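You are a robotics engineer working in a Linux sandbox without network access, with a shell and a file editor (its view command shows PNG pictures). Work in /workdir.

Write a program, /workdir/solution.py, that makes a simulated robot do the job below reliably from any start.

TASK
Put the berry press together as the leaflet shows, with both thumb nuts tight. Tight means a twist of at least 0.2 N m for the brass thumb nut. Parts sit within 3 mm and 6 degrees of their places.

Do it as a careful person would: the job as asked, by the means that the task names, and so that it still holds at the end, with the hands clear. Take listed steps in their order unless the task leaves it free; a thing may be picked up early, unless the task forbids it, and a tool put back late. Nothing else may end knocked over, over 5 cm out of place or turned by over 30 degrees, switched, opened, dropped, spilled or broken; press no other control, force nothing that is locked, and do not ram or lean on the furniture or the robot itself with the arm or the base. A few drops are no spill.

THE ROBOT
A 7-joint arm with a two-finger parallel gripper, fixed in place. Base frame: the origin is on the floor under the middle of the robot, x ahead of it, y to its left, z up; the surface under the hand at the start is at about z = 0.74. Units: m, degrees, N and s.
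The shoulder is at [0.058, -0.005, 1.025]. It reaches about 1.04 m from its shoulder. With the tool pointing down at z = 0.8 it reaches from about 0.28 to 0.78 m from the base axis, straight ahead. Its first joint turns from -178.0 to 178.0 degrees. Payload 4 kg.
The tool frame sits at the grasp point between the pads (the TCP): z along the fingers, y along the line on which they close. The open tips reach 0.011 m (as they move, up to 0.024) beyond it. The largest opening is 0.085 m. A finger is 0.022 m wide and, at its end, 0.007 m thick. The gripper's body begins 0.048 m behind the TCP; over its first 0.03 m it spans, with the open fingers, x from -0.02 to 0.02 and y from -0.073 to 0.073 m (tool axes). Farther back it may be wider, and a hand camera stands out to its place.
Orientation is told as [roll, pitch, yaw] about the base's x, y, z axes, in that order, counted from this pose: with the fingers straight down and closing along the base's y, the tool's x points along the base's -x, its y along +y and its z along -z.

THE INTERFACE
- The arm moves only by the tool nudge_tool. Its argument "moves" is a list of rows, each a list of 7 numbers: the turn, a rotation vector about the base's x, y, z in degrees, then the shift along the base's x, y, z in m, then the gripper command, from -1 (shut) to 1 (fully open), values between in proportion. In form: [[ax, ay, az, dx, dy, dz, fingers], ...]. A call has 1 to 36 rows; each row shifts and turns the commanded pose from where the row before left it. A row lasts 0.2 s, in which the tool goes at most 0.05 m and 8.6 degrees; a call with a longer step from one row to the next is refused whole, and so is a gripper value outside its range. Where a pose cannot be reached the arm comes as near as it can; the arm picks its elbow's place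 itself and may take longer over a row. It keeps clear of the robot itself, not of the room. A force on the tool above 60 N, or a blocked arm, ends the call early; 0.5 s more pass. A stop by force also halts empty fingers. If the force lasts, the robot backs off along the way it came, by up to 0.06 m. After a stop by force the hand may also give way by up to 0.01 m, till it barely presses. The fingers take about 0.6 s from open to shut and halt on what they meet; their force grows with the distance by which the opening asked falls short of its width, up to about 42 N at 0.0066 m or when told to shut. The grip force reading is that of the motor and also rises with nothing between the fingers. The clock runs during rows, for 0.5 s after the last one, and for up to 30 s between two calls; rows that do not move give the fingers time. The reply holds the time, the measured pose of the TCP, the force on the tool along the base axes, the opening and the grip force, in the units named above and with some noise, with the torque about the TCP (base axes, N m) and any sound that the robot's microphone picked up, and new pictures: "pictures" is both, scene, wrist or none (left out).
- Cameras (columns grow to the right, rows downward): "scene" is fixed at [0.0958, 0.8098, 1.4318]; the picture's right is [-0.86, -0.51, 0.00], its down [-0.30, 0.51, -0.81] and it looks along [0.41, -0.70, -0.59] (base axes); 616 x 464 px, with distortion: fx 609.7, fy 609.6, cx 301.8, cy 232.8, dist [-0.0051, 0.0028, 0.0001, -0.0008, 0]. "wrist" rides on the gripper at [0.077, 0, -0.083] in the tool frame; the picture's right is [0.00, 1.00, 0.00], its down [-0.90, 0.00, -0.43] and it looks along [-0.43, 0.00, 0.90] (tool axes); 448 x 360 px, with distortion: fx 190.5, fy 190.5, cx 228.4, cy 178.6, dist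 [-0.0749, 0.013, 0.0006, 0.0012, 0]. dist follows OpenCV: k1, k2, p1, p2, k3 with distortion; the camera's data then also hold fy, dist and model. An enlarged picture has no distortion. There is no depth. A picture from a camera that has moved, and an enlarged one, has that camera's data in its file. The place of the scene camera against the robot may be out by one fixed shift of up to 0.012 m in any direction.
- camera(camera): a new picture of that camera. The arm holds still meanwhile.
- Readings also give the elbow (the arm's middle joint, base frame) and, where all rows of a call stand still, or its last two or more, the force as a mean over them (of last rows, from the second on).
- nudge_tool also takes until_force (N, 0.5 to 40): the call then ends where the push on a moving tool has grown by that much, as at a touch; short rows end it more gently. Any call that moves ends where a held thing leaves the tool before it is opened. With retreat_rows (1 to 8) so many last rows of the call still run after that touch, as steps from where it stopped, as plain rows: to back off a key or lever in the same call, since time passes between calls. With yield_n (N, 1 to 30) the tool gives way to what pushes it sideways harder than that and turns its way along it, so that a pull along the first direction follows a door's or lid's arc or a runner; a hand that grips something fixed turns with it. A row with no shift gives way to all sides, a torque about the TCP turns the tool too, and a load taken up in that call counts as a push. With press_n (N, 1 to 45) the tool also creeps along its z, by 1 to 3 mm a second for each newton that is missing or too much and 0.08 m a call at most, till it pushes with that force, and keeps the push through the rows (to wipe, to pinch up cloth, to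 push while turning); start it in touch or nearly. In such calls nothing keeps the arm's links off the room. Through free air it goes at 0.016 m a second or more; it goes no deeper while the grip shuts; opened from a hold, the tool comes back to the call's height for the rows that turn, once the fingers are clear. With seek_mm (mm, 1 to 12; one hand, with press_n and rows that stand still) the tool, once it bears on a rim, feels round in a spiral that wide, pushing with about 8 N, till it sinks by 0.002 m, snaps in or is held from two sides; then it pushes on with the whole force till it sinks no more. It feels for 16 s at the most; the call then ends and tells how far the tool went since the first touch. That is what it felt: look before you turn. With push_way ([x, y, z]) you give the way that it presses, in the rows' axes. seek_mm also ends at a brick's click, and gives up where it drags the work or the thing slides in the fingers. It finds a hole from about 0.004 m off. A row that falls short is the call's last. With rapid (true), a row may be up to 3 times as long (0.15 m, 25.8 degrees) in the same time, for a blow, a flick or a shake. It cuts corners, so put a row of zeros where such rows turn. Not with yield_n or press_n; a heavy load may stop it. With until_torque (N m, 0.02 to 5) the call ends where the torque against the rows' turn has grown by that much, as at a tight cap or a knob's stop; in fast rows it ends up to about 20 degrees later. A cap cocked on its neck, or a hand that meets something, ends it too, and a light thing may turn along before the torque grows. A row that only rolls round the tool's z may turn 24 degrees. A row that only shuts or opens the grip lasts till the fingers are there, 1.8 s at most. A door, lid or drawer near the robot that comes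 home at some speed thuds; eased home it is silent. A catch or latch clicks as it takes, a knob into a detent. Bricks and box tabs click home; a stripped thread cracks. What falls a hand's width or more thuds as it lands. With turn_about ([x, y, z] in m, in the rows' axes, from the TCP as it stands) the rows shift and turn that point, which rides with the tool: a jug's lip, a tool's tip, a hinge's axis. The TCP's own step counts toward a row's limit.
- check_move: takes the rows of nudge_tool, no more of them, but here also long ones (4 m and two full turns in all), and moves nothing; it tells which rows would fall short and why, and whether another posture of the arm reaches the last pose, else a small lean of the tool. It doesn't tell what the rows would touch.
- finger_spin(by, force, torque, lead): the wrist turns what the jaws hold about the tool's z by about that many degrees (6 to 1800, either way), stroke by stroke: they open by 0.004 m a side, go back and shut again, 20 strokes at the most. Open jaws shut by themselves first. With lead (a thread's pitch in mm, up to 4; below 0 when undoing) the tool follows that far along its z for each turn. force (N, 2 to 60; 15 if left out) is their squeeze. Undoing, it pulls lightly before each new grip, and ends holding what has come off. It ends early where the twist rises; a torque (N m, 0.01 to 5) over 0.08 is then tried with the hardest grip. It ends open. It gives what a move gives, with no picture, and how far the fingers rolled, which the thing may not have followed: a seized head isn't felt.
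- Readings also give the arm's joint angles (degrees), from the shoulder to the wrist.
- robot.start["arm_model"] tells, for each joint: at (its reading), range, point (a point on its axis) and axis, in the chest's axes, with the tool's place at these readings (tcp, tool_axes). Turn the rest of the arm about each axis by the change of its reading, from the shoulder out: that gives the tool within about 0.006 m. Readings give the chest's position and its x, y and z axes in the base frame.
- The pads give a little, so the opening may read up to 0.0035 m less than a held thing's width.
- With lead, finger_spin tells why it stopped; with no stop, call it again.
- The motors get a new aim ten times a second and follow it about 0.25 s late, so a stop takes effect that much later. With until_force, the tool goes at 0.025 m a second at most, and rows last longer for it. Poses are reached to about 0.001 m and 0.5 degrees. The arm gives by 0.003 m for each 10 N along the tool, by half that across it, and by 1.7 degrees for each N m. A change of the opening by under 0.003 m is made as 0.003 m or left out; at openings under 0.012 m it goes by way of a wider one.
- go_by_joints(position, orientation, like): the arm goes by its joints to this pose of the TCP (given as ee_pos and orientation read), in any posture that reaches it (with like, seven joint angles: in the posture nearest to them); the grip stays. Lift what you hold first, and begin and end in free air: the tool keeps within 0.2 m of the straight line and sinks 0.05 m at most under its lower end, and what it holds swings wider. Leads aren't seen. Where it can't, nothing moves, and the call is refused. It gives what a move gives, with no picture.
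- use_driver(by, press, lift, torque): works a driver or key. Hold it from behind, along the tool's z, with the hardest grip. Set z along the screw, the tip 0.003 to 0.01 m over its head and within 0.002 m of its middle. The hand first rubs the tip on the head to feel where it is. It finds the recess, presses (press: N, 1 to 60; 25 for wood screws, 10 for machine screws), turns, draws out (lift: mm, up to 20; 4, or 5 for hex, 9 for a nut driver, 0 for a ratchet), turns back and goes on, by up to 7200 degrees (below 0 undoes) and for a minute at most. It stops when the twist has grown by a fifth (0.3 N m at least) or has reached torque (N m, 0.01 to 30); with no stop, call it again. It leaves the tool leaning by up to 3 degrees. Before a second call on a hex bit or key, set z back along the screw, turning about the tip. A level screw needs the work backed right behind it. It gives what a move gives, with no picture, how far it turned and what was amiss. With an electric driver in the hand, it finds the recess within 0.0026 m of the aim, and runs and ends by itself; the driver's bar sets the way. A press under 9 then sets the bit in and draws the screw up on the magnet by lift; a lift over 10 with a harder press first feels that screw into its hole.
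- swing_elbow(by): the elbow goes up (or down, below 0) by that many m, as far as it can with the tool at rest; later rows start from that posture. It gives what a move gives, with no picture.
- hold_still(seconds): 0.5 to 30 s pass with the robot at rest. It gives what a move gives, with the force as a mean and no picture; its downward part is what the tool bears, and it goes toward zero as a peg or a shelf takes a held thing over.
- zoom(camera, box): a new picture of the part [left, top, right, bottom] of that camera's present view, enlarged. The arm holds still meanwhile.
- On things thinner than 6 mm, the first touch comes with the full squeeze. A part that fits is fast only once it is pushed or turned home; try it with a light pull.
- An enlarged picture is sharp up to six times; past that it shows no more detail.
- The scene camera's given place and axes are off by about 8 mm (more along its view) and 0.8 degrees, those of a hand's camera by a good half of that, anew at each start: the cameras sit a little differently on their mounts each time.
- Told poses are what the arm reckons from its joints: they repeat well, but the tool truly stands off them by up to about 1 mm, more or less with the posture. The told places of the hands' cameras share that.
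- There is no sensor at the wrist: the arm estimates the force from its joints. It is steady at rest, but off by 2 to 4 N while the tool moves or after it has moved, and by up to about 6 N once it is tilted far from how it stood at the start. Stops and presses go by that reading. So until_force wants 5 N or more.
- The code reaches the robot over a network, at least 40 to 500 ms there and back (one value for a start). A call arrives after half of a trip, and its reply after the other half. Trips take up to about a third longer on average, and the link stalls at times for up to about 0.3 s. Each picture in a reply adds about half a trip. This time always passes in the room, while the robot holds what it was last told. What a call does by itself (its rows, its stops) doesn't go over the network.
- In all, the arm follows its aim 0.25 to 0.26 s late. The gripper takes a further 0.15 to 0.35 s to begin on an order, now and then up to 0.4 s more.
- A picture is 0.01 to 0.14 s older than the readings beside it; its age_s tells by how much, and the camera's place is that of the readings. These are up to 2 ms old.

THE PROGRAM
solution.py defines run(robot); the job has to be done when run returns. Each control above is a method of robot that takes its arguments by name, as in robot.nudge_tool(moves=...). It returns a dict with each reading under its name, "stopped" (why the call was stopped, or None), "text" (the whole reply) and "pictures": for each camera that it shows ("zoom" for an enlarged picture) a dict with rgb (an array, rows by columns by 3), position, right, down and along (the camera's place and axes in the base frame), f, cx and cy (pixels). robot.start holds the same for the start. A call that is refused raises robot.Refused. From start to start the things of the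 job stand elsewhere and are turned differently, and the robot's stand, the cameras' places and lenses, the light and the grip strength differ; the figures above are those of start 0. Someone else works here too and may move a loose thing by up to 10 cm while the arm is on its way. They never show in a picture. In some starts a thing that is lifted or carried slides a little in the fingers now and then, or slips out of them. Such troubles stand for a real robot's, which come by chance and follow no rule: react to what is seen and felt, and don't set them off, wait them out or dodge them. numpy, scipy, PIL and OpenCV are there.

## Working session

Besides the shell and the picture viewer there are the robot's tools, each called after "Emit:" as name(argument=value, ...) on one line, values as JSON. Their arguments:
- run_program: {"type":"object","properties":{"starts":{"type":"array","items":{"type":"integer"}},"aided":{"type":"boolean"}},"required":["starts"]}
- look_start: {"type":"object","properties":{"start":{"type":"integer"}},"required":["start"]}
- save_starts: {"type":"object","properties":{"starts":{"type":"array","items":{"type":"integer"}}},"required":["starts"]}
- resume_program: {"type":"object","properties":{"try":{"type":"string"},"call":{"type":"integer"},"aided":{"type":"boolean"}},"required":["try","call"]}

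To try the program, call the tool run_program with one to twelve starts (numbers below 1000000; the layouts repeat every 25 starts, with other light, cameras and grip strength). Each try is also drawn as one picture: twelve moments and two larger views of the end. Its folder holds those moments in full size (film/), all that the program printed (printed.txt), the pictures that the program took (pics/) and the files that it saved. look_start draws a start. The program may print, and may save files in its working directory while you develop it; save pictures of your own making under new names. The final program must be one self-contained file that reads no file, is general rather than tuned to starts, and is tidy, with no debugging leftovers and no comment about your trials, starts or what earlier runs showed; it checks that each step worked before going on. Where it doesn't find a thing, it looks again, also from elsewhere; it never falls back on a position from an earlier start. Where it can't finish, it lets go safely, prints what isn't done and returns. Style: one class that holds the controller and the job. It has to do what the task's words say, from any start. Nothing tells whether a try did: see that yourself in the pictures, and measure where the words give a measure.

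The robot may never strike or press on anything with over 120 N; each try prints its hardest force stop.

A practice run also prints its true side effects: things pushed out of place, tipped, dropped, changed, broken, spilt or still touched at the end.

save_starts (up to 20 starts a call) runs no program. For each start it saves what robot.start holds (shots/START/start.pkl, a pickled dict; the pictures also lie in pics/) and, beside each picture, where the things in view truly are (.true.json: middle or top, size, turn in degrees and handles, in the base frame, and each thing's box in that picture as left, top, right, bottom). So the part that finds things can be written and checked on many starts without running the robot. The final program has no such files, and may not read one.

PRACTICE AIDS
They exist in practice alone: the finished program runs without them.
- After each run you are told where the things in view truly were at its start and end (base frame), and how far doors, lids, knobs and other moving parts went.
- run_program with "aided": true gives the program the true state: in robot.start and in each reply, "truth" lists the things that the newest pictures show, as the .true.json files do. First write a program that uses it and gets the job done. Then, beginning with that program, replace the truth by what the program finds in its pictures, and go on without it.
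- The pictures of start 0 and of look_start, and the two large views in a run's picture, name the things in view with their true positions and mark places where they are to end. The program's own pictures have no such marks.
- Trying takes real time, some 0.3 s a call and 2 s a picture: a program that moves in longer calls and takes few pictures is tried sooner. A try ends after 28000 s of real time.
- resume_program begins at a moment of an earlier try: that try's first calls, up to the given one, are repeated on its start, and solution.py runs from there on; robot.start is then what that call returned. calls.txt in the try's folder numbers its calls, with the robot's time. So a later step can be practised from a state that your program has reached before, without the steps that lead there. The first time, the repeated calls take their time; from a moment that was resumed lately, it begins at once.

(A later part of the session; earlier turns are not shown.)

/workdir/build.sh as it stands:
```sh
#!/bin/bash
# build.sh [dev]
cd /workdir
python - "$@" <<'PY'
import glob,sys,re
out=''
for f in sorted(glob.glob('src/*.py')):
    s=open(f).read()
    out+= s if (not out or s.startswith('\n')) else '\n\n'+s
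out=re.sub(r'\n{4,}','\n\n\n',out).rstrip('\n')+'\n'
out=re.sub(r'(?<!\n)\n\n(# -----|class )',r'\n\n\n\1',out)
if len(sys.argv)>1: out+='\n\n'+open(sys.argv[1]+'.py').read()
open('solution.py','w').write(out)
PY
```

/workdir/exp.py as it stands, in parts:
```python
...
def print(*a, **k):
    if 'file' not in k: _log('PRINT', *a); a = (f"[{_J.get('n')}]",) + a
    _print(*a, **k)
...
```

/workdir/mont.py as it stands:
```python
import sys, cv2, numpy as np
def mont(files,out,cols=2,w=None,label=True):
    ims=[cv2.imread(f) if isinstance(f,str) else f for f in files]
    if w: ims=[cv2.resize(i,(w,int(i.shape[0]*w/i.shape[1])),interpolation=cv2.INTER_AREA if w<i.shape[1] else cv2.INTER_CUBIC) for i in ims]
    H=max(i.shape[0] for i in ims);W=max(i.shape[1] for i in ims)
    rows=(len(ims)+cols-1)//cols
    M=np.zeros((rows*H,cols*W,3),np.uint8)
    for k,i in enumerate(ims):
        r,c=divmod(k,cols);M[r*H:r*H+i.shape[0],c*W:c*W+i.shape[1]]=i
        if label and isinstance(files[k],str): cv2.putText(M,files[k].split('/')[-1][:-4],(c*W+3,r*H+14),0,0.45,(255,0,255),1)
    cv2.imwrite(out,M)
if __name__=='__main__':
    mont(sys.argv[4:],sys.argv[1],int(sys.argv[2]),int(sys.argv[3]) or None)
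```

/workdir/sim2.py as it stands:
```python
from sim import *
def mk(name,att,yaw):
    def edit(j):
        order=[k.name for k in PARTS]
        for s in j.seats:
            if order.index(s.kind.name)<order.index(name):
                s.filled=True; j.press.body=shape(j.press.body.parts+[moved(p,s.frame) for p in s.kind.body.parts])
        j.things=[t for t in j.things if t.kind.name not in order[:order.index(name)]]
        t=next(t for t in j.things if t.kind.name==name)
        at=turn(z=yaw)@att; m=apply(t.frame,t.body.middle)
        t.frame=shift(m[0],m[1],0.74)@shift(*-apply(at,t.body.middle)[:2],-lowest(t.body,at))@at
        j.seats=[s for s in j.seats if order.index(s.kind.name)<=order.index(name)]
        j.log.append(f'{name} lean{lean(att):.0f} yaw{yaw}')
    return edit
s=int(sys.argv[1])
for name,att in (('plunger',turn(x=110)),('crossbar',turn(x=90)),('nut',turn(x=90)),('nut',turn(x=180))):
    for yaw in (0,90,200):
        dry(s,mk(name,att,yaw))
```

```bash
cd /workdir; (for s in 0 17; do echo $s; done | xargs -P 2 -n1 timeout 560 python sim2.py) 2>&1 | cut -c1-260; ./build.sh exp
```

```text
0 6s plunger lean110 yaw0 pl:w23t50z69 >park0/t60 pl:w23t0z96
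0 9s plunger lean110 yaw90 pl:w23t25z75 >park110/t25 pl:w23t50r-5z69 >park0/t60 pl:w23t0z96
0 6s plunger lean110 yaw200 pl:w23t58r-28z69 >park0/t60 pl:w23t0z96
0 8s crossbar lean90 yaw0 cr:w14t0z7 >park90/t0 cr:w12t45z44 >park0/t45 cr:w25t0z27
0 10s crossbar lean90 yaw90 cr:w14t0z7 >park90/t0 cr:w12t45z44 >park0/t45 cr:w25t0z27
0 6s crossbar lean90 yaw200 cr:w12t45z44 >park0/t45 cr:w25t0z27
0 10s nut lean90 yaw0 nu:w27t0z27 nu:w27t30z26 >park0/t60 nu:w27t0z27
0 13s nut lean90 yaw90 nu:w27t0z27 nu:w27t0z9 >park90/t0 nu:w27t30z26 >park0/t60 nu:w27t0z27
0 19s nut lean90 yaw200 nu:w27t0z27 nu:w27t0z9 >park90/t0 nu:w27t30z26 >park0/t60 nu:w27t0z27
0 13s nut lean180 yaw0 nu:w27t0z27 nu:w27t30z-14 >park90/t60 nu:w27t30z26 >park0/t60 nu:w27t0z27
0 12s nut lean180 yaw90 nu:w27t0z27 nu:w27t30z-14 >park90/t60 nu:w27t30z26 >park0/t60 nu:w27t0z27
0 15s nut lean180 yaw200 nu:w27t0z27 nu:w27t60z-9 >park90/t30 nu:w27t30z26 >park0/t60 nu:w27t0z27
17 8s plunger lean110 yaw0 drag pl:w23t50z63 >park0/t60 pl:w23t0z96
17 11s plunger lean110 yaw90 drag pl:w23t10z81 >park110/t10 pl:w23t50z97 >park0/t60 pl:w23t0z96
17 5s plunger lean110 yaw200 drag pl:w23t50z97 >park0/t60 pl:w23t0z96
17 9s crossbar lean90 yaw0 drag cr:w14t0z7 >park90/t0 cr:w12t45z44 >park0/t45 cr:w25t0z27
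17 8s crossbar lean90 yaw90 drag cr:w14t0z7 >park90/t0 cr:w24t30z35 >park0/t60 cr:w25t0z27
17 7s crossbar lean90 yaw200 drag cr:w24t30z35 >park0/t60 cr:w25t0z27
17 12s nut lean90 yaw0 drag nu:w27t0z27 nu:w27t15z4 >park90/t15 nu:w27t30z26 >park0/t60 nu:w27t0z27
17 11s nut lean90 yaw90 drag nu:w27t0z27 nu:w27t15z4 >park90/t15 nu:w27t30z26 >park0/t60 nu:w27t0z27
17 15s nut lean90 yaw200 drag nu:w27t0z27 nu:w27t15z14 >park90/t15 nu:w27t60z28 >park0/t30 nu:w27t0z27
17 23s nut lean180 yaw0 drag nu:w27t0z27 nu:w27t15z-14 >park180/t15 nu:w27t0z-13 >park180/t0 nu:w27t30z-14 >park90/t60 nu:w27t0z9 >park90/t0 nu:w27t30z26 >park0/t60 nu:w27t0z27
17 24s nut lean180 yaw90 drag nu:w27t0z27 nu:w27t15z-14 >park180/t15 nu:w27t0z-13 >park180/t0 nu:w27t30z-14 !reach[-34, 40, 0, 111, 55, 4, 86] >park90/t60 nu:w27t0z9 >park90/t0 nu:w27t30z26 >park0/t60 nu:w27t0z27
17 10s nut lean180 yaw200 drag nu:w27t0z27 nu:w27t60z-9 >park90/t30 nu:w27t60z28 >park0/t30 nu:w27t0z27
```

Emit:
run_program(starts=[17,9], aided=true)

```text
start 17: the program ran to its end; ended at 853 s after 357 calls; force stops 0; side effects: none; picture: runs/043_start17/film.png
truly, at the start (base frame, m): press pan middle [0.693, -0.126, 0.824], turned -180.0 degrees; oak stave middle [0.474, -0.121, 0.79], turned 79.0 degrees; oak stave middle [0.459, 0.133, 0.79], turned -16.0 degrees; oak stave middle [0.585, 0.048, 0.802], turned -63.0 degrees; oak stave middle [0.434, 0.085, 0.79], turned 87.0 degrees; oak stave middle [0.713, 0.005, 0.79], turned 107.0 degrees; oak stave middle [0.666, 0.238, 0.79], turned 52.0 degrees; oak stave middle [0.492, 0.181, 0.79], turned 85.0 degrees; oak stave middle [0.465, -0.02, 0.79], turned -141.0 degrees; steel hoop middle [0.447, -0.328, 0.748], turned -135.0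 degrees; wooden plunger middle [0.726, 0.141, 0.791], turned -25.0 degrees; crossbar middle [0.683, -0.393, 0.769], turned 79.0 degrees; brass thumb nut middle [0.707, -0.25, 0.747], turned -81.0 degrees; brass thumb nut middle [0.756, -0.278, 0.747], turned -91.0 degrees
truly, at the end (base frame, m): press pan middle [0.693, -0.126, 0.824], turned -180.0 degrees; oak stave middle [0.474, -0.121, 0.79], turned 79.0 degrees; oak stave middle [0.459, 0.133, 0.79], turned -16.0 degrees; oak stave middle [0.585, 0.048, 0.802], turned -63.0 degrees; oak stave middle [0.434, 0.085, 0.79], turned 87.0 degrees; oak stave middle [0.713, 0.005, 0.79], turned 107.0 degrees; oak stave middle [0.666, 0.238, 0.79], turned 52.0 degrees; oak stave middle [0.492, 0.181, 0.79], turned 85.0 degrees; oak stave middle [0.465, -0.02, 0.79], turned -141.0 degrees; steel hoop middle [0.447, -0.328, 0.748], turned -135.0 degrees; wooden plunger middle [0.726, 0.141, 0.791], turned -25.0 degrees; crossbar middle [0.683, -0.393, 0.769], turned 79.0 degrees; brass thumb nut middle [0.426, -0.205, 0.747], turned -42.0 degrees; brass thumb nut middle [0.593, -0.335, 0.747], turned -26.0 degrees
[259] cycle 0 done 2 moves 9 troubles 0 true tilts [0, 0]
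[284] spoil trouble the nut did not stay where it was set down
[357] cycle 1 done 2 moves 2 troubles 0 true tilts [0, 0]

start 9: the program ran to its end; ended at 605 s after 269 calls; force stops 0; side effects: none; picture: runs/043_start9/film.png
truly, at the start (base frame, m): press pan middle [0.681, 0.01, 0.824], turned -101.0 degrees; oak stave middle [0.438, 0.233, 0.79], turned 141.0 degrees; oak stave middle [0.675, 0.367, 0.747], turned -75.0 degrees; oak stave middle [0.623, 0.429, 0.79], turned -58.0 degrees; oak stave middle [0.426, 0.34, 0.79], turned 179.0 degrees; oak stave middle [0.459, 0.179, 0.79], turned 142.0 degrees; oak stave middle [0.429, 0.116, 0.79], turned -149.0 degrees; oak stave middle [0.509, 0.146, 0.79], turned -54.0 degrees; oak stave middle [0.48, 0.047, 0.79], turned -26.0 degrees; steel hoop middle [0.403, -0.14, 0.748], turned 63.0 degrees; wooden plunger middle [0.665, 0.207, 0.791], turned 76.0 degrees; crossbar middle [0.786, -0.326, 0.769], turned 104.0 degrees; brass thumb nut middle [0.45, -0.283, 0.747], turned -85.0 degrees; brass thumb nut middle [0.586, -0.335, 0.747], turned -56.0 degrees; stave stand middle [0.543, 0.29, 0.752], turned -89.0 degrees
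truly, at the end (base frame, m): press pan middle [0.681, 0.01, 0.824], turned -101.0 degrees; oak stave middle [0.438, 0.233, 0.79], turned 141.0 degrees; oak stave middle [0.675, 0.367, 0.747], turned -75.0 degrees; oak stave middle [0.623, 0.429, 0.79], turned -58.0 degrees; oak stave middle [0.426, 0.34, 0.79], turned 179.0 degrees; oak stave middle [0.459, 0.179, 0.79], turned 142.0 degrees; oak stave middle [0.429, 0.116, 0.79], turned -149.0 degrees; oak stave middle [0.509, 0.146, 0.79], turned -54.0 degrees; oak stave middle [0.48, 0.047, 0.79], turned -26.0 degrees; steel hoop middle [0.403, -0.14, 0.748], turned 63.0 degrees; wooden plunger middle [0.665, 0.207, 0.791], turned 76.0 degrees; crossbar middle [0.786, -0.326, 0.769], turned 104.0 degrees; brass thumb nut middle [0.552, -0.226, 0.747], turned -150.0 degrees; brass thumb nut middle [0.602, -0.321, 0.747], turned 93.0 degrees
[162] cycle 0 done 2 moves 4 troubles 0 true tilts [0, 0]
[269] cycle 1 done 2 moves 3 troubles 0 true tilts [0, 0]
```

```bash
cd /workdir; ./build.sh; awk 'length>120' solution.py; python -m pyflakes solution.py 2>&1 | head; python -c "import solution; print('ok')"; grep -n "open(\|pickle\|_log\|truth" solution.py; wc -l solution.py; cp solution.py final_v4.py; rm -rf src_v4; cp -r src src_v4; md5sum solution.py; grep -n "Setback\|trouble\|no longer" runs/043_start17/log.txt | head; sed -n '/^\[27[0-9]/,/^\[28[4-5]/p' runs/043_start17/log.txt | cut -c1-200 | head -20
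```

```text
python3.13: No module named pyflakes
ok
1670 solution.py
8c553296e69fccc162fbdfdfaf76d954  solution.py
96:[259 t=614 r=462] PRINT cycle 0 done 2 moves 9 troubles 0 true tilts [0, 0]
107:[284 t=666 r=504] PRINT spoil trouble the nut did not stay where it was set down
129:[357 t=852 r=658] PRINT cycle 1 done 2 moves 2 troubles 0 true tilts [0, 0]
[271 t=639 r=482]    now (0.4,-0.6,-1.0 r[-0.1, 0.1, -0.0]) 0.68
[272 t=639 r=482] TRUTH spoilt [([0.443, -0.336, 0.747], 0), ([0.592, -0.336, 0.754], 90)]
[272 t=639 r=483] take nut (443.1,-336.4,740.0 r[-0.0, 0.0, -90.3]) w27 tilt45 roll-0 q7 146 gap9 hold [  8. -13.  28.]
[277 t=653 r=491]    seen (0.2,0.1,-0.0 r[0.0, 0.0, 3.2]) score 0.25 width 27.7 F 21.6
[277 t=653 r=491] set_down (437.4,-339.6,753.3 r[-94.6, 25.4, -69.3])
[279 t=659 r=498]    load (0.5,0.1,0.7 r[0.8, 0.3, -0.0]) 0.75
[284 t=666 r=504] PRINT spoil trouble the nut did not stay where it was set down
```

```bash
cd /workdir; cat src/c_vision.py src/d_search.py
```

```text
# ---------------------------------------------------------------- pictures

def make_view(picture):
    """A picture with its camera; told is the camera's pose as reported, frame as corrected."""
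    u, _, vt = np.linalg.svd(np.array([picture["right"], picture["down"], picture["along"]]).T)
    told = pose(picture["position"], u @ vt)
    return Record(told=told, frame=told, rgb=np.asarray(picture["rgb"]), slopes=None, tool=None,
                  opening=None, focal=np.array([picture["f"], picture.get("fy", picture["f"])]),
                  centre=np.array([picture["cx"], picture["cy"]]),
                  dist=np.array(picture.get("dist", [0.0] * 5), float))


def distort(view, xy):
    k1, k2, p1, p2, k3 = view.dist
    x, y = xy[..., 0], xy[..., 1]
    r2 = np.minimum(x * x + y * y, 4.0)
    gain = 1 + r2 * (k1 + r2 * (k2 + r2 * k3))
    return np.stack([x * gain + 2 * p1 * x * y + p2 * (r2 + 2 * x * x),
                     y * gain + 2 * p2 * x * y + p1 * (r2 + 2 * y * y)], -1)


def project(view, points, frame=None):
    """The points' pixels; frame stands in for the camera's pose."""
    local = apply(inverse(view.frame if frame is None else frame), points)
    depth = np.maximum(local[..., 2], 0.02 * np.hypot(local[..., 0], local[..., 1]) + 1e-6)
    xy = local[..., :2] / depth[..., None]
    return (distort(view, xy) if view.dist.any() else xy) * view.focal + view.centre


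def unproject(view, pixels, height):
    """Where the rays of these pixels meet a level plane."""
    seen = (np.asarray(pixels, float) - view.centre) / view.focal
    xy = seen.copy()
    for _ in range(8):
        xy += seen - distort(view, xy)
    rays = np.concatenate([xy, np.ones_like(xy[..., :1])], -1) @ view.frame[:3, :3].T
    return view.frame[:3, 3] + rays * (height - view.frame[2, 3]) / np.minimum(rays[..., 2:], -1e-6)


def within(view, pixels, border=2.0):
    """Which pixels lie inside the picture."""
    rows, columns = view.rgb.shape[:2]
    return ((pixels[..., 0] > border) & (pixels[..., 0] < columns - 1 - border)
            & (pixels[..., 1] > border) & (pixels[..., 1] < rows - 1 - border))


def sample(image, pixels, outside=0):
    """Bilinear values of an image at an array of pixels of any shape."""
    flat = np.clip(pixels.reshape(-1, 2), -9, 9999).astype(np.float32)
    padded = np.resize(flat, (len(flat) // 512 + 1, 512, 2))
    values = cv2.remap(image, padded, None, cv2.INTER_LINEAR, borderValue=[outside] * 4)
    return values.reshape(-1, *image.shape[2:])[:len(flat)].reshape(pixels.shape[:-1] + image.shape[2:])


def edge_strength(view, pixels, normals):
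    """Relative contrast across a line through each pixel, less that along it."""
    if view.slopes is None:
        image = cv2.GaussianBlur(view.rgb.astype(np.float32), (0, 0), 0.7)
        level = cv2.GaussianBlur(image.mean(2), (0, 0), 6)[..., None] + 40
        view.slopes = [cv2.Scharr(image, -1, dx, 1 - dx) / 32 / level for dx in (1, 0)]
    gx, gy = (sample(slope, pixels) for slope in view.slopes)
    nx, ny = normals[..., :1], normals[..., 1:]
    return np.linalg.norm(gx * nx + gy * ny, axis=-1) - 0.7 * np.linalg.norm(gx * ny - gy * nx, axis=-1)


def outline(view, body, frame, others=(), spacing=4.0):
    """Points along those edges of the body that the view shows, with their normals in the picture."""
    eye = view.frame[:3, 3]
    start, end, left, right = np.moveaxis(body.edges, 1, 0)
    sight = apply(inverse(frame), eye) - (start + end) / 2
    a, b = (unit(sight) * left).sum(1), (unit(sight) * right).sum(1)
    shown = np.flatnonzero((a * b < 0) | ((a > 0) & (b > 0) & body.crease))
    span = project(view, apply(frame, end[shown])) - project(view, apply(frame, start[shown]))
    length = np.minimum(np.linalg.norm(span, axis=1), 1500)
    total = np.cumsum(length)
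    marks = np.arange(spacing / 2, total[-1] if len(total) else 0, spacing)
    k = np.searchsorted(total, marks)
    edge, part = shown[k], 1 - (total[k] - marks) / length[k]
    local = start[edge] + part[:, None] * (end[edge] - start[edge])
    points = apply(frame, local)
    pixels = project(view, points)
    keep = within(view, pixels, 3)
    blockers = [(body, frame, 0.1 * MM)] + [(other.body, other.frame, -0.7 * MM) for other in others]
    if view.tool is not None:
        blockers.append((hand_shape(view.opening, False), view.tool, 0.0))
    for other, at, margin in blockers:
        keep[keep] = ~hidden(eye, points[keep], other, at, margin)
    normals = unit(span[k])[:, ::-1] * [1, -1]
    return Record(view=view, local=local[keep], pixels=pixels[keep], normals=normals[keep])


def find_edges(line, reach):
    """Adds the picture's best edges within reach (pixels) across each outline point."""
    step = 0.5 if reach <= 8 else 1.0
    offsets = np.arange(-reach - step, reach + 1.5 * step, step)
    normals = line.normals[:, None]
    across = line.pixels[:, None] + offsets[:, None] * normals
    along = 1.2 * normals[..., ::-1] * [1, -1]
    strength = sum(edge_strength(line.view, across + k * along, normals) for k in (-1, 0, 1)) / 3
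    before, here, after = strength[:, :-2], strength[:, 1:-1], strength[:, 2:]
    peaks = np.where((here > before) & (here >= after), np.maximum(here - 0.008, 0), 0)
    places = offsets[1:-1] + step * np.clip(
        0.5 * (after - before) / np.maximum(2 * here - before - after, 1e-9), -1, 1)
    best = np.argsort(-peaks, axis=1)[:, :6]
    peaks = np.take_along_axis(peaks, best, 1)
    line.found, line.trust = np.take_along_axis(places, best, 1), peaks / (peaks + 0.03)
    return line


def match(line, offset, width):
    """Weight of each outline point and the edge it is drawn to, once it has moved so far across."""
    liking = line.trust * np.exp(-0.5 * ((line.found - offset[:, None]) / np.reshape(width, (-1, 1))) ** 2)
    total = liking.sum(1)
    return total / (total + 0.25), (liking * line.found).sum(1) / (total + 1e-9)


def across(line, frame, camera=None):
    """How far each outline point moves across the outline when the body takes this frame."""
    return ((project(line.view, apply(frame, line.local), camera) - line.pixels) * line.normals).sum(1)


def spread(x, y, z, about_x, about_y, about_z):
    """How uncertain a pose is, given in mm and degrees."""
    return np.r_[np.array([x, y, z]) * MM, np.radians([about_x, about_y, about_z])]


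def best_guesses(edges, slopes, reach):
    """The few steps, out of many drawn from the prior, that put the outline nearest to edges."""
    steps = np.random.default_rng(0).normal(size=(4000, 6)) * 1.1
    steps[0] = 0
    bins = np.linspace(-1, 1, 61)
    few = slice(None, None, len(slopes) // 300 + 1)
    gaps = edges.found[few, None] / reach[few, None, None] - bins[:, None]
    liking = (edges.trust[few, None] * np.exp(-0.5 * (gaps / 0.07) ** 2)).max(2)
    index = np.round((slopes[few] @ steps.T / reach[few, None] + 1) * 30).astype(int)
    total = np.take_along_axis(liking, np.clip(index, 0, 60), 1).mean(0)
    return steps[np.argsort(0.004 * (steps ** 2).sum(1) - total)[:8]]


def fit(views, body, frame, doubt, others=(), about=None):
    """Moves the body until its outline lies on the pictures' edges.

    doubt is the spread of its pose along and about the axes of about (default: upright, in its
    middle). The result's score is the share of the outline that found an edge.
    """
    about = shift(*apply(frame, body.middle)) if about is None else about
    held = inverse(about) @ frame
    state, score, lines = np.zeros(6), 0.0, []
    for first in (True, False, False):
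        at = nudged(about, state * doubt) @ held
        lines = [line for line in (outline(view, body, at, others) for view in views) if len(line.local)]
        if sum(len(line.local) for line in lines) < 12:
            return Record(frame=at, score=0.0, lines=[])
        slopes, reach, sharp = [], [], []
        for line in lines:
            slope = np.stack([across(line, nudged(about, (state + step) * doubt) @ held) * 100
                              for step in np.eye(6) / 100], 1)
            scale = line.view.focal[0] / np.linalg.norm(line.view.frame[:3, 3] - apply(at, body.middle))
            width = max(0.6, 0.25 * MM * scale)
            wide = np.clip(2.5 * np.linalg.norm(slope, axis=1).max(), 4 * width, 70) if first else 4 * width
            find_edges(line, wide)
            slopes.append(slope)
            reach.append(np.full(len(slope), wide))
            sharp.append(np.full(len(slope), width))
        slopes, reach, sharp = np.concatenate(slopes), np.concatenate(reach), np.concatenate(sharp)
        edges = Record(found=np.concatenate([line.found for line in lines]),
                       trust=np.concatenate([line.trust for line in lines]))
        results = []
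        for step in best_guesses(edges, slopes, reach) if first else [np.zeros(6)]:
            for width in np.geomspace(np.maximum(reach / 9, 1.5 * sharp), sharp, 7):
                weight, target = match(edges, slopes @ step, width)
                pull = slopes.T * weight / width ** 2 / max(4, len(weight) / 40)
                step = np.linalg.solve(pull @ slopes + np.eye(6), pull @ target - state)
            results.append((weight.mean() - 0.004 * (state + step) @ (state + step), weight.mean(), step))
        _, score, step = max(results, key=lambda result: result[0])
        state = state + step
    return Record(frame=nudged(about, state * doubt) @ held, score=score, lines=lines)


def calibrate(views, body, frame):
    """The wrist camera's mounting error and the body's frame, from views of it from many sides."""
    lines = []
    for view in views:
        found = fit([view], body, frame, spread(5, 5, 3, 0.5, 0.5, 2))
        if found.score > 0.4 and len(found.lines[0].local) > 60:
            line = found.lines[0]
            line.weight, line.target = match(line, across(line, found.frame), 0.7)
            lines.append(line)

    def placed(state):
        return shift(*state[6:9]) @ frame @ turn(z=np.degrees(state[9]))

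    def misfit(state):
        wobble = state[10:].reshape(-1, 3)
        errors = [(across(line, shift(*own) @ placed(state), nudged(line.view.told, state[:6])) - line.target)
                  * np.sqrt(line.weight / line.weight.sum() * 100) for line, own in zip(lines, wobble)]
        return np.concatenate(errors + [state[:6] / spread(4, 4, 4, 0.5, 0.5, 0.5), wobble.ravel() / (0.3 * MM),
                                        [(placed(state)[2, 3] - TABLE_HEIGHT) / TABLE_DOUBT]])

    state = least_squares(misfit, np.zeros(10 + 3 * len(lines)), x_scale=1e-3).x
    return Record(lens_error=state[:6], frame=placed(state), count=len(lines), wobble=state[10:].reshape(-1, 3))

# ---------------------------------------------------------------- finding things on the table

def silhouette(view, body, frame, grow):
    """Mask of the pixels that the body covers, grown by some pixels."""
    mask = np.zeros(view.rgb.shape[:2], np.uint8)
    ahead = view.frame[:3, 3] + 0.01 * view.frame[:3, 2]
    part = np.linspace(0, 1, 8)[:, None, None, None]
    for solid in body.solids:
        corners = apply(frame, solid.corners)
        points = (corners[:, None] * part + corners * (1 - part)).reshape(-1, 3) if len(corners) < 12 else corners
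        pixels = project(view, points[(points - ahead) @ view.frame[:3, 2] > 0])
        if len(pixels):
            cv2.fillConvexPoly(mask, cv2.convexHull(np.round(pixels).astype(np.int32)), 1)
    return cv2.dilate(mask, np.ones((2 * grow + 1, 2 * grow + 1), np.uint8)) > 0


def relative_colour(view, clear):
    """Each pixel's lightness, redness and yellowness less those of the table top there."""
    red, green, blue = cv2.split(np.log(cv2.GaussianBlur(view.rgb.astype(np.float32), (0, 0), 0.6) + 8))
    colour = np.stack([(red + green) / 2, red - green, green - blue], -1)
    rows, columns = np.mgrid[-1:1:clear.shape[0] * 1j, -1:1:clear.shape[1] * 1j].astype(np.float32)
    terms = np.stack([rows ** i * columns ** j for i in range(4) for j in range(4 - i)], -1)
    few = clear & (np.add.outer(np.arange(clear.shape[0]) % 4, np.arange(clear.shape[1]) % 4) == 0)
    values, basis = colour[few], terms[few]
    typical = np.median(values[values[:, 0] >= np.median(values[:, 0])], 0)
    off = values - typical
    for slack in (0.4, 0.25, 0.15, 0.12):
        weight = np.exp(-0.5 * ((off / [slack, 0.04, 0.06]) ** 2).sum(1)) + 1e-12
        weighted = basis.T * weight / weight.sum()
        model = np.linalg.solve(weighted @ basis + 2e-3 * np.eye(10), weighted @ (values - typical))
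        off = values - typical - basis @ model
    return cv2.split((colour - typical - terms @ model).astype(np.float32))


def ramp(values, none, full):
    """Rises from 0 at none to 1 at full."""
    return np.clip((values - none) / (full - none), 0, 1)


def read_colours(view):
    """Adds a map for each material: 1 where it shows, -1 on bare table, 0 where it may be hidden."""
    clear = ~silhouette(view, hand_shape(view.opening, False), view.tool, 3)
    light, red, yellow = relative_colour(view, clear)
    thin = ramp(cv2.morphologyEx(light, cv2.MORPH_BLACKHAT, np.ones((11, 11), np.uint8)), 0.1, 0.25)
    grey = ramp(red, 0.11, 0.06) * ramp(yellow, 0.16, 0.09)
    glare = np.maximum(ramp(light, 0.07, 0.14), ramp(yellow, -0.05, -0.11) * ramp(light, -0.15, -0.05))
    bare = grey * ramp(yellow, -0.12, -0.06) * ramp(light, -0.6, -0.35) * (1 - thin) * (1 - glare)
    brown = ramp(red, 0.04, 0.09) * ramp(red, 0.55, 0.42)
    materials = {"paint": ramp(red, 0.3, 0.45) * ramp(yellow, 0.3, 0.15),
                 "wood": brown * ramp(yellow, 0.07, 0.13),
                 "oak": brown * ramp(yellow, 0.19, 0.27) * ramp(red, 0.1, 0.16),
                 "brass": np.maximum(ramp(yellow, 0.15, 0.3) * ramp(red - yellow / 2, 0.06, 0.0), glare),
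                 "steel": thin * grey, "any": 1 - bare}
    view.maps = {name: ((shown - bare) * clear).astype(np.float32) for name, shown in materials.items()}
    view.maps["seen"] = clear.astype(np.float32)
    return view


def account_for(views, thing):
    """Takes a thing that has been found out of the maps of its materials."""
    for view in views:
        covered = silhouette(view, thing.body, thing.frame, 1)
        for name in thing.kind.materials:
            view.maps[name][covered] = np.minimum(view.maps[name][covered], 0)


def support(views, kind, frame):
    """How well the colours in and around a thing at this frame agree with it, from -1 to 1."""
    total = 0.0
    for name, weight, points in kind.probes:
        pixels = [project(view, apply(frame, points)) for view in views]
        shown, seen = (sum(sample(view.maps[key], at) for view, at in zip(views, pixels)) for key in (name, "seen"))
        total += weight * (shown / (seen + 0.5)).mean()
    return total


def candidates(views, kind, stances, centre):
    """The frames at which the kind's colours fit best, tried cell by cell all over the table."""
    count, border = 440, 96
    steps = (np.arange(0, count, 8) + 3.5 - count / 2) * CELL
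    coarse = np.stack(np.meshgrid(steps, steps, [0.0]), -1)[:, :, 0] + centre

    @functools.lru_cache(maxsize=None)
    def layer(name, level):
        shown, seen = np.zeros((2, count, count), np.float32)
        for view in views:
            pixels = project(view, coarse + 2 * level * CELL * UP).astype(np.float32)
            pixels[~within(view, pixels, -300)] = np.nan
            pixels = cv2.patchNaNs(cv2.resize(pixels, (count, count)), -9)
            shown += cv2.remap(view.maps[name], pixels, None, cv2.INTER_LINEAR)
            seen += cv2.remap(view.maps["seen"], pixels, None, cv2.INTER_LINEAR)
        return np.pad(shown / (seen + 0.5), border)

    found = []
    for stance in stances:
        period = kind.period if lean(stance) < 1 else 360
        turns = np.ceil(np.radians(period) * girth(kind.body, stance) / (1.5 * CELL))
        yaws = np.linspace(0, period, int(turns), endpoint=False)
        best, best_yaw = np.zeros((2, count, count), np.float32)
        for yaw in yaws:
            total = np.zeros_like(best)
            for name, weight, points in kind.probes:
                cells = np.round(apply(turn(z=yaw) @ stance, points) / CELL / [1, 1, 2]).astype(int)
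                for x, y, level in cells + [border, border, 0]:
                    cv2.scaleAdd(layer(name, max(level, 0))[y:y + count, x:x + count],
                                 weight / len(cells), total, total)
            np.putmask(best_yaw, total > best, yaw)
            best = np.maximum(best, total)
        for row, column in np.argwhere((best == cv2.dilate(best, np.ones((5, 5), np.uint8))) & (best > 0.15)):
            place = centre + CELL * np.array([column - count / 2, row - count / 2, 0])
            found.append((best[row, column], shift(*place) @ turn(z=best_yaw[row, column]) @ stance))
    return [frame for _, frame in sorted(found, key=lambda pair: -pair[0])]


def make_thing(kind, frame):
    return Record(kind=kind, body=kind.body, frame=frame)


def overlaps(thing, others):
    """Whether a good part of the thing lies inside another."""
    inner = apply(thing.frame, np.concatenate([points for _, weight, points in thing.kind.probes if weight > 0]))
    return any((distance_to(inner, other.body, other.frame) < 0).mean() > 0.22 for other in others)


def refit(views, thing, others, loose=0.0, scale=1.0):
    """The thing fitted to the pictures as it rests; loose (0 to 1) also frees its height and lean."""
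    tip = 0.1 + 1.5 * loose * np.degrees(CELL / thing.body.radius)
    doubt = spread(3, 3, 0.6 + 4 * loose, tip, tip, np.degrees(CELL / girth(thing.body, thing.frame))) * scale
    found = fit(views, thing.body, thing.frame, doubt, [other for other in others if other is not thing])
    return Record(kind=thing.kind, body=thing.body, frame=found.frame, score=found.score,
                  shown=sum(len(line.local) for line in found.lines))


def polish(views, thing, others, loose=0.0):
    """The best of several fits that begin a little turned or shifted."""
    middle = shift(*apply(thing.frame, thing.body.middle))
    step = np.degrees(2 * CELL / girth(thing.body, thing.frame))
    starts = [middle @ turn(z=k * step) @ inverse(middle) @ thing.frame for k in (0, -1, 1, -2, 2)]
    longest = np.eye(3)[np.argmax(thing.body.high - thing.body.low)]
    starts += [shift(*(thing.frame[:3, :3] @ longest)[:2] * k * CELL) @ thing.frame for k in (-3, 3)]
    best = max((refit(views, Record(**{**vars(thing), "frame": start}), others, loose) for start in starts),
               key=lambda result: result.score)
    return refit(views, best, others, loose, 0.3)


def lookalikes(thing, thorough=False):
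    """The thing, and the thing end for end where it could rest so; if thorough, a nut in every attitude."""
    kind, middle = thing.kind, shift(*thing.body.middle)
    frames = [thing.frame @ middle @ flip @ inverse(middle) for flip in kind.flips]
    if thorough and kind is NUT:
        foot = shift(*(thing.frame @ middle)[:2, 3], lowest(kind.body, thing.frame))
        upright, lying, overturned = (group[0] for group in kind.rests)
        stances = [upright, overturned] + [turn(z=yaw) @ lying for yaw in range(0, 360, 30)]
        frames += [foot @ stance for stance in stances if abs(stance[:3, 2] @ thing.frame[:3, 2]) < 0.8]
    return [thing] + [make_thing(kind, frame) for frame in frames if kind is NUT or lean(frame) < 120]


def find(views, kind, count, known, centre, awkward=False):
    """Up to count things of a kind, other than the known ones: on the table or the stand, or anyhow."""
    stands = [thing for thing in known if thing.kind is STAND]
    trials = []
    for frame in candidates(views, kind, kind.awkward if awkward else kind.stances, centre):
        thing = make_thing(kind, frame)
        if len(trials) >= (40 if awkward else 4) + 5 * count:
            break
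        if lowest(kind.body, frame) > centre[2] + 5 * MM and not awkward:
            foot = [[*apply(frame, kind.body.middle)[:2], centre[2] + 6 * MM]]
            if not any(distance_to(foot, stand.body, stand.frame)[0] < 0 for stand in stands):
                continue
        if not overlaps(thing, known):
            trials += [refit(views, alike, known, float(awkward)) for alike in lookalikes(thing)]
    for trial in trials:
        trial.support = support(views, kind, trial.frame)
    found = []
    for trial in sorted(trials, key=lambda trial: -2 * trial.score - trial.support):
        if len(found) < count and trial.support > 0.2 and not overlaps(trial, known + found):
            best = polish(views, trial, known + found, float(awkward))
            if best.score > 0.4 and best.score + support(views, kind, best.frame) > 0.8:
                found.append(best)
    for thing in found:
        account_for(views, thing)
    return found
```

Emit:
run_program(starts=[4008,4109,4210,4311,4413,4514])

```text
start 4008: the program ran to its end; ended at 944 s after 293 calls; force stops 0; side effects: none; picture: runs/044_start4008/film.png
truly, at the start (base frame, m): press pan middle [0.695, 0.043, 0.824], turned -92.0 degrees; oak stave middle [0.421, 0.154, 0.79], turned -133.0 degrees; oak stave middle [0.526, 0.499, 0.79], turned -16.0 degrees; oak stave middle [0.742, 0.314, 0.79], turned -64.0 degrees; oak stave middle [0.454, 0.229, 0.747], turned -68.0 degrees; oak stave middle [0.426, 0.345, 0.79], turned -83.0 degrees; oak stave middle [0.455, 0.411, 0.79], turned -60.0 degrees; oak stave middle [0.561, 0.176, 0.79], turned -70.0 degrees; oak stave middle [0.523, 0.098, 0.79], turned 155.0 degrees; steel hoop middle [0.452, -0.065, 0.748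], turned 155.0 degrees; wooden plunger middle [0.71, 0.431, 0.791], turned 25.0 degrees; crossbar middle [0.723, -0.282, 0.769], turned 174.0 degrees; brass thumb nut middle [0.503, -0.331, 0.747], turned 14.0 degrees; brass thumb nut middle [0.303, -0.149, 0.747], turned 7.0 degrees; stave stand middle [0.567, 0.358, 0.752], turned -88.0 degrees
truly, at the end (base frame, m): press pan middle [0.695, 0.043, 0.824], turned -92.0 degrees; oak stave middle [0.758, 0.04, 0.804], turned -92.0 degrees; oak stave middle [0.669, 0.082, 0.804], turned 43.0 degrees; oak stave middle [0.666, 0.007, 0.804], turned -48.0 degrees; oak stave middle [0.652, 0.045, 0.804], turned 87.0 degrees; oak stave middle [0.744, 0.078, 0.804], turned 132.0 degrees; oak stave middle [0.741, 0.003, 0.804], turned -137.0 degrees; oak stave middle [0.707, 0.095, 0.804], turned -3.0 degrees; oak stave middle [0.703, -0.011, 0.804], turned 178.0 degrees; steel hoop middle [0.705, 0.042, 0.844], turned 87.0 degrees; wooden plunger middle [0.705, 0.042, 0.829], turned -26.0 degrees; crossbar middle [0.705, 0.042, 0.915], turned -92.0 degrees; brass thumb nut middle [0.701, -0.049, 0.907], turned 26.0 degrees; brass thumb nut middle [0.709, 0.134, 0.907], turned 33.0 degrees; press leaflet middle [0.939, 0.098, 0.873], turned -91.0 degrees
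The press is together and both nuts are tight.

start 4109: the program ran to its end; ended at 955 s after 294 calls; force stops 0; side effects: none; picture: runs/044_start4109/film.png
truly, at the start (base frame, m): press pan middle [0.681, 0.01, 0.824], turned -101.0 degrees; oak stave middle [0.438, 0.233, 0.79], turned 141.0 degrees; oak stave middle [0.675, 0.367, 0.747], turned -75.0 degrees; oak stave middle [0.623, 0.429, 0.79], turned -58.0 degrees; oak stave middle [0.426, 0.34, 0.79], turned 179.0 degrees; oak stave middle [0.459, 0.179, 0.79], turned 142.0 degrees; oak stave middle [0.429, 0.116, 0.79], turned -149.0 degrees; oak stave middle [0.509, 0.146, 0.79], turned -54.0 degrees; oak stave middle [0.48, 0.047, 0.79], turned -26.0 degrees; steel hoop middle [0.403, -0.14, 0.748], turned 63.0 degrees; wooden plunger middle [0.665, 0.207, 0.791], turned 76.0 degrees; crossbar middle [0.786, -0.326, 0.769], turned 104.0 degrees; brass thumb nut middle [0.45, -0.283, 0.747], turned -85.0 degrees; brass thumb nut middle [0.586, -0.335, 0.747], turned -56.0 degrees; stave stand middle [0.543, 0.29, 0.752], turned -89.0 degrees; press leaflet middle [0.928, 0.036, 0.873], turned -93.0 degrees
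truly, at the end (base frame, m): press pan middle [0.681, 0.01, 0.824], turned -101.0 degrees; oak stave middle [0.72, -0.036, 0.804], turned -146.0 degrees; oak stave middle [0.639, 0.018, 0.804], turned -101.0 degrees; oak stave middle [0.647, -0.021, 0.804], turned 124.0 degrees; oak stave middle [0.661, 0.052, 0.804], turned -146.0 degrees; oak stave middle [0.734, 0.038, 0.804], turned 124.0 degrees; oak stave middle [0.68, -0.044, 0.804], turned -11.0 degrees; oak stave middle [0.742, -0.001, 0.804], turned 79.0 degrees; oak stave middle [0.701, 0.06, 0.804], turned -11.0 degrees; steel hoop middle [0.691, 0.008, 0.844], turned 79.0 degrees; wooden plunger middle [0.691, 0.008, 0.829], turned 56.0 degrees; crossbar middle [0.691, 0.009, 0.915], turned -100.0 degrees; brass thumb nut middle [0.673, -0.082, 0.907], turned -82.0 degrees; brass thumb nut middle [0.708, 0.099, 0.907], turned -18.0 degrees; press leaflet middle [0.928, 0.036, 0.873], turned -93.0 degrees
The press is together and both nuts are tight.

start 4210: the program ran to its end; ended at 1256 s after 382 calls; force stops 0; side effects: none; picture: runs/044_start4210/film.png
truly, at the start (base frame, m): press pan middle [0.714, -0.02, 0.824], turned 5.0 degrees; oak stave middle [0.477, 0.104, 0.79], turned -86.0 degrees; oak stave middle [0.494, 0.274, 0.757], turned -133.0 degrees; oak stave middle [0.738, 0.318, 0.747], turned -118.0 degrees; oak stave middle [0.5, -0.023, 0.79], turned -93.0 degrees; oak stave middle [0.528, 0.182, 0.79], turned 115.0 degrees; oak stave middle [0.476, 0.324, 0.79], turned 168.0 degrees; oak stave middle [0.522, 0.129, 0.79], turned -125.0 degrees; oak stave middle [0.691, 0.42, 0.79], turned 131.0 degrees; steel hoop middle [0.479, -0.222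, 0.748], turned 117.0 degrees; wooden plunger middle [0.759, 0.179, 0.791], turned -121.0 degrees; crossbar middle [0.714, -0.183, 0.769], turned -1.0 degrees; brass thumb nut middle [0.63, -0.267, 0.747], turned -106.0 degrees; brass thumb nut middle [0.621, -0.412, 0.747], turned 27.0 degrees; stave stand middle [0.612, 0.273, 0.752], turned -89.0 degrees
truly, at the end (base frame, m): press pan middle [0.661, -0.023, 0.824], turned 6.0 degrees; oak stave middle [0.712, -0.008, 0.804], turned -84.0 degrees; oak stave middle [0.626, -0.055, 0.804], turned -39.0 degrees; oak stave middle [0.619, 0.019, 0.804], turned -129.0 degrees; oak stave middle [0.665, -0.067, 0.804], turned -174.0 degrees; oak stave middle [0.693, 0.027, 0.804], turned 141.0 degrees; oak stave middle [0.607, -0.019, 0.804], turned 96.0 degrees; oak stave middle [0.701, -0.047, 0.804], turned -130.0 degrees; oak stave middle [0.654, 0.039, 0.804], turned -174.0 degrees; steel hoop middle [0.66, -0.014, 0.844], turned 6.0 degrees; wooden plunger middle [0.66, -0.014, 0.829], turned -142.0 degrees; crossbar middle [0.66, -0.014, 0.915], turned 6.0 degrees; brass thumb nut middle [0.751, -0.004, 0.907], turned -69.0 degrees; brass thumb nut middle [0.568, -0.023, 0.907], turned 46.0 degrees; stave stand middle [0.612, 0.273, 0.752], turned -89.0 degrees; press leaflet middle [0.957, -0.01, 0.873], turned -87.0 degrees
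Setback: the nut has shifted in the fingers.
Setback: the nut has shifted in the fingers.
The press is together and both nuts are tight.

start 4311: the program ran to its end; ended at 1002 s after 279 calls; force stops 0; side effects: none; picture: runs/044_start4311/film.png
truly, at the start (base frame, m): press pan middle [0.513, -0.081, 0.824], turned -152.0 degrees; oak stave middle [0.429, 0.09, 0.79], turned 35.0 degrees; oak stave middle [0.485, 0.129, 0.79], turned -134.0 degrees; oak stave middle [0.573, 0.33, 0.79], turned 31.0 degrees; oak stave middle [0.65, 0.25, 0.79], turned -159.0 degrees; oak stave middle [0.475, 0.265, 0.79], turned -120.0 degrees; oak stave middle [0.486, 0.188, 0.79], turned -85.0 degrees; oak stave middle [0.448, 0.206, 0.79], turned -3.0 degrees; oak stave middle [0.478, 0.327, 0.79], turned -120.0 degrees; steel hoop middle [0.632, -0.311, 0.748], turned -92.0 degrees; wooden plunger middle [0.666, 0.111, 0.791], turned -2.0 degrees; crossbar middle [0.726, -0.419, 0.769], turned -8.0 degrees; brass thumb nut middle [0.464, -0.437, 0.747], turned -117.0 degrees; brass thumb nut middle [0.65, -0.535, 0.747], turned -84.0 degrees
truly, at the end (base frame, m): press pan middle [0.513, -0.081, 0.824], turned -152.0 degrees; oak stave middle [0.565, -0.065, 0.804], turned 118.0 degrees; oak stave middle [0.471, -0.114, 0.804], turned -62.0 degrees; oak stave middle [0.493, -0.043, 0.804], turned 28.0 degrees; oak stave middle [0.542, -0.137, 0.804], turned -152.0 degrees; oak stave middle [0.533, -0.039, 0.804], turned 163.0 degrees; oak stave middle [0.467, -0.075, 0.804], turned -107.0 degrees; oak stave middle [0.568, -0.105, 0.804], turned 73.0 degrees; oak stave middle [0.502, -0.14, 0.804], turned 163.0 degrees; steel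 hoop middle [0.518, -0.09, 0.844], turned -152.0 degrees; wooden plunger middle [0.518, -0.088, 0.829], turned -24.0 degrees; crossbar middle [0.517, -0.09, 0.915], turned 28.0 degrees; brass thumb nut middle [0.599, -0.047, 0.907], turned -74.0 degrees; brass thumb nut middle [0.436, -0.133, 0.907], turned -111.0 degrees; stave stand middle [0.55, 0.179, 0.752], turned -90.0 degrees
The press is together and both nuts are tight.

start 4413: the program ran to its end; ended at 960 s after 267 calls; force stops 0; side effects: none; picture: runs/044_start4413/film.png
truly, at the start (base frame, m): press pan middle [0.637, -0.019, 0.824], turned -68.0 degrees; oak stave middle [0.484, 0.173, 0.79], turned -113.0 degrees; oak stave middle [0.436, 0.088, 0.79], turned -67.0 degrees; oak stave middle [0.457, 0.221, 0.79], turned -154.0 degrees; oak stave middle [0.541, 0.42, 0.79], turned -63.0 degrees; oak stave middle [0.657, 0.394, 0.79], turned 106.0 degrees; oak stave middle [0.426, 0.152, 0.79], turned -8.0 degrees; oak stave middle [0.709, 0.364, 0.79], turned 26.0 degrees; oak stave middle [0.432, -0.044, 0.79], turned 79.0 degrees; steel hoop middle [0.423, -0.224, 0.748], turned 177.0 degrees; wooden plunger middle [0.719, 0.21, 0.791], turned -179.0 degrees; crossbar middle [0.679, -0.335, 0.769], turned 159.0 degrees; brass thumb nut middle [0.733, -0.219, 0.747], turned 27.0 degrees; brass thumb nut middle [0.564, -0.212, 0.747], turned -30.0 degrees
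truly, at the end (base frame, m): press pan middle [0.637, -0.019, 0.824], turned -68.0 degrees; oak stave middle [0.695, -0.037, 0.804], turned -113.0 degrees; oak stave middle [0.627, 0.033, 0.804], turned -158.0 degrees; oak stave middle [0.667, 0.033, 0.804], turned 157.0 degrees; oak stave middle [0.626, -0.065, 0.804], turned 157.0 degrees; oak stave middle [0.597, 0.005, 0.804], turned 67.0 degrees; oak stave middle [0.695, 0.004, 0.804], turned -68.0 degrees; oak stave middle [0.597, -0.036, 0.804], turned -68.0 degrees; oak stave middle [0.666, -0.065, 0.804], turned 22.0 degrees; steel hoop middle [0.647, -0.016, 0.844], turned -68.0 degrees; wooden plunger middle [0.646, -0.016, 0.829], turned 140.0 degrees; crossbar middle [0.647, -0.016, 0.915], turned 112.0 degrees; brass thumb nut middle [0.68, -0.101, 0.907], turned 33.0 degrees; brass thumb nut middle [0.612, 0.069, 0.907], turned -32.0 degrees; press leaflet middle [0.899, 0.043, 0.873], turned -88.0 degrees; stave stand middle [0.604, 0.272, 0.752], turned -87.0 degrees
The press is together and both nuts are tight.

start 4514: the program ran to its end; ended at 644 s after 294 calls; force stops 0; side effects: none; picture: runs/044_start4514/film.png
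truly, at the start (base frame, m): press pan middle [0.621, 0.084, 0.824], turned -5.0 degrees; oak stave middle [0.52, 0.27, 0.802], turned 81.0 degrees; oak stave middle [0.63, 0.396, 0.79], turned -156.0 degrees; oak stave middle [0.443, 0.366, 0.79], turned -115.0 degrees; oak stave middle [0.566, 0.478, 0.79], turned -78.0 degrees; oak stave middle [0.787, 0.192, 0.79], turned 69.0 degrees; oak stave middle [0.464, 0.134, 0.79], turned 73.0 degrees; oak stave middle [0.474, 0.354, 0.79], turned 86.0 degrees; oak stave middle [0.714, 0.358, 0.79], turned -42.0 degrees; steel hoop middle [0.368, -0.08, 0.748], turned -68.0 degrees; wooden plunger middle [0.672, 0.264, 0.791], turned -70.0 degrees; crossbar middle [0.694, -0.272, 0.769], turned -111.0 degrees; brass thumb nut middle [0.578, -0.25, 0.747], turned -31.0 degrees; brass thumb nut middle [0.671, -0.077, 0.747], turned -4.0 degrees; stave stand middle [0.532, 0.322, 0.752], turned -94.0 degrees
truly, at the end (base frame, m): press pan middle [0.621, 0.084, 0.824], turned -5.0 degrees; oak stave middle [0.675, 0.089, 0.804], turned 85.0 degrees; oak stave middle [0.662, 0.128, 0.804], turned 130.0 degrees; oak stave middle [0.569, 0.098, 0.804], turned -95.0 degrees; oak stave middle [0.656, 0.053, 0.804], turned -140.0 degrees; oak stave middle [0.618, 0.041, 0.804], turned -5.0 degrees; oak stave middle [0.626, 0.147, 0.804], turned 175.0 degrees; oak stave middle [0.476, 0.28, 0.753], turned -1.0 degrees; oak stave middle [0.587, 0.134, 0.804], turned 40.0 degrees; steel hoop middle [0.368, -0.08, 0.748], turned -68.0 degrees; wooden plunger middle [0.672, 0.264, 0.791], turned -70.0 degrees; crossbar middle [0.694, -0.272, 0.769], turned -111.0 degrees; brass thumb nut middle [0.578, -0.25, 0.747],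 turned -31.0 degrees; brass thumb nut middle [0.671, -0.077, 0.747], turned -4.0 degrees
Setback: the stave slipped out of the fingers.
Setback: the fingers did not close squarely on the stave.
Setback: no way was found to take the stave.
Setback: no way was found to take the stave.
Setback: no way was found to take the stave.
Setback: no way was found to take the stave.
Setback: no way was found to take the stave.
Not fitted: stave, hoop, plunger, crossbar, nut, nut.
```

```bash
cd /workdir; cat setb.py; cat runs/044_start4514/printed.txt; ls runs/044_start4514 runs/044_start4514/film; ls runs/044_start4514/pics | wc -l; sed -n '120,200p' runs/044_start4514/calls.txt | tr '\n' ';'
```

```text
from rp import *
from mont import mont
import sys
ims=[]
for a in sys.argv[1:]:
    run,*ks=a.split(':'); run=glob.glob(f'runs/{run}')[0]
    V=views_of(run); ns=sorted(V)
    js=[int(l.split()[0]) for l in open(f'{run}/calls.txt') if 'go_by_joints' in l][1:]
    print(run,js)
    for k in (map(int,ks) if ks else range(len(js))):
        b=[n for n in ns if n<js[k]][-3:]; a_=[n for n in ns if n>js[k]]
        for n in b+[a_[1],a_[3]]:
            im=cv2.resize(cv2.imread(V[n]),(340,273),interpolation=cv2.INTER_AREA); cv2.putText(im,f'{run[-4:]} {n}/{js[k]}',(3,14),0,0.5,(255,0,255),1); ims.append(im)
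mont(ims,'/tmp/m.png',5,None)
Setback: the stave slipped out of the fingers.
Setback: the fingers did not close squarely on the stave.
Setback: no way was found to take the stave.
Setback: no way was found to take the stave.
Setback: no way was found to take the stave.
Setback: no way was found to take the stave.
Setback: no way was found to take the stave.
Not fitted: stave, hoop, plunger, crossbar, nut, nut.
runs/044_start4514:
calls.txt
film
film.png
pics
printed.txt
solution.py

runs/044_start4514/film:
00_0s.png
01_25s.png
02_51s.png
03_100s.png
04_121s.png
05_181s.png
06_226s.png
07_286s.png
08_338s.png
09_418s.png
10_504s.png
11_644s.png
236
120 281.9 s nudge_tool;121 282.0 s zoom;122 286.2 s nudge_tool;123 286.4 s zoom;124 287.5 s nudge_tool;125 288.4 s nudge_tool;126 289.8 s nudge_tool;127 291.2 s nudge_tool;128 292.4 s nudge_tool;129 293.7 s nudge_tool;130 295.3 s nudge_tool;131 295.4 s zoom;132 299.5 s nudge_tool;133 299.6 s camera;134 299.9 s zoom;135 303.3 s nudge_tool;136 304.8 s nudge_tool;137 312.4 s nudge_tool;138 312.5 s zoom;139 316.7 s nudge_tool;140 316.8 s zoom;141 317.8 s nudge_tool;142 318.7 s nudge_tool;143 320.2 s nudge_tool;144 321.6 s nudge_tool;145 322.8 s nudge_tool;146 324.8 s nudge_tool;147 326.6 s nudge_tool;148 326.7 s zoom;149 332.8 s nudge_tool;150 332.9 s camera;151 333.2 s zoom;152 336.6 s nudge_tool;153 337.9 s nudge_tool;154 344.7 s nudge_tool;155 344.8 s zoom;156 349.0 s nudge_tool;157 349.2 s zoom;158 350.3 s nudge_tool;159 351.1 s nudge_tool;160 352.5 s nudge_tool;161 353.9 s nudge_tool;162 355.2 s nudge_tool;163 356.7 s nudge_tool;164 358.5 s nudge_tool;165 358.6 s zoom;166 365.4 s nudge_tool;167 365.6 s camera;168 365.8 s zoom;169 368.9 s nudge_tool;170 370.1 s nudge_tool;171 376.5 s nudge_tool;172 376.6 s zoom;173 381.0 s nudge_tool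;174 381.1 s zoom;175 382.2 s nudge_tool;176 383.0 s nudge_tool;177 384.4 s nudge_tool;178 385.9 s nudge_tool;179 387.1 s nudge_tool;180 389.2 s nudge_tool;181 390.9 s nudge_tool;182 391.0 s zoom;183 396.5 s nudge_tool;184 396.7 s camera;185 396.9 s zoom;186 399.7 s nudge_tool;187 401.5 s nudge_tool;188 403.1 s nudge_tool;189 406.7 s nudge_tool;190 410.9 s go_by_joints;191 411.1 s camera;192 413.2 s nudge_tool;193 413.4 s camera;194 415.4 s nudge_tool;195 415.6 s camera;196 417.6 s nudge_tool;197 417.8 s camera;198 419.9 s nudge_tool;199 420.1 s camera;200 423.1 s nudge_tool;
```

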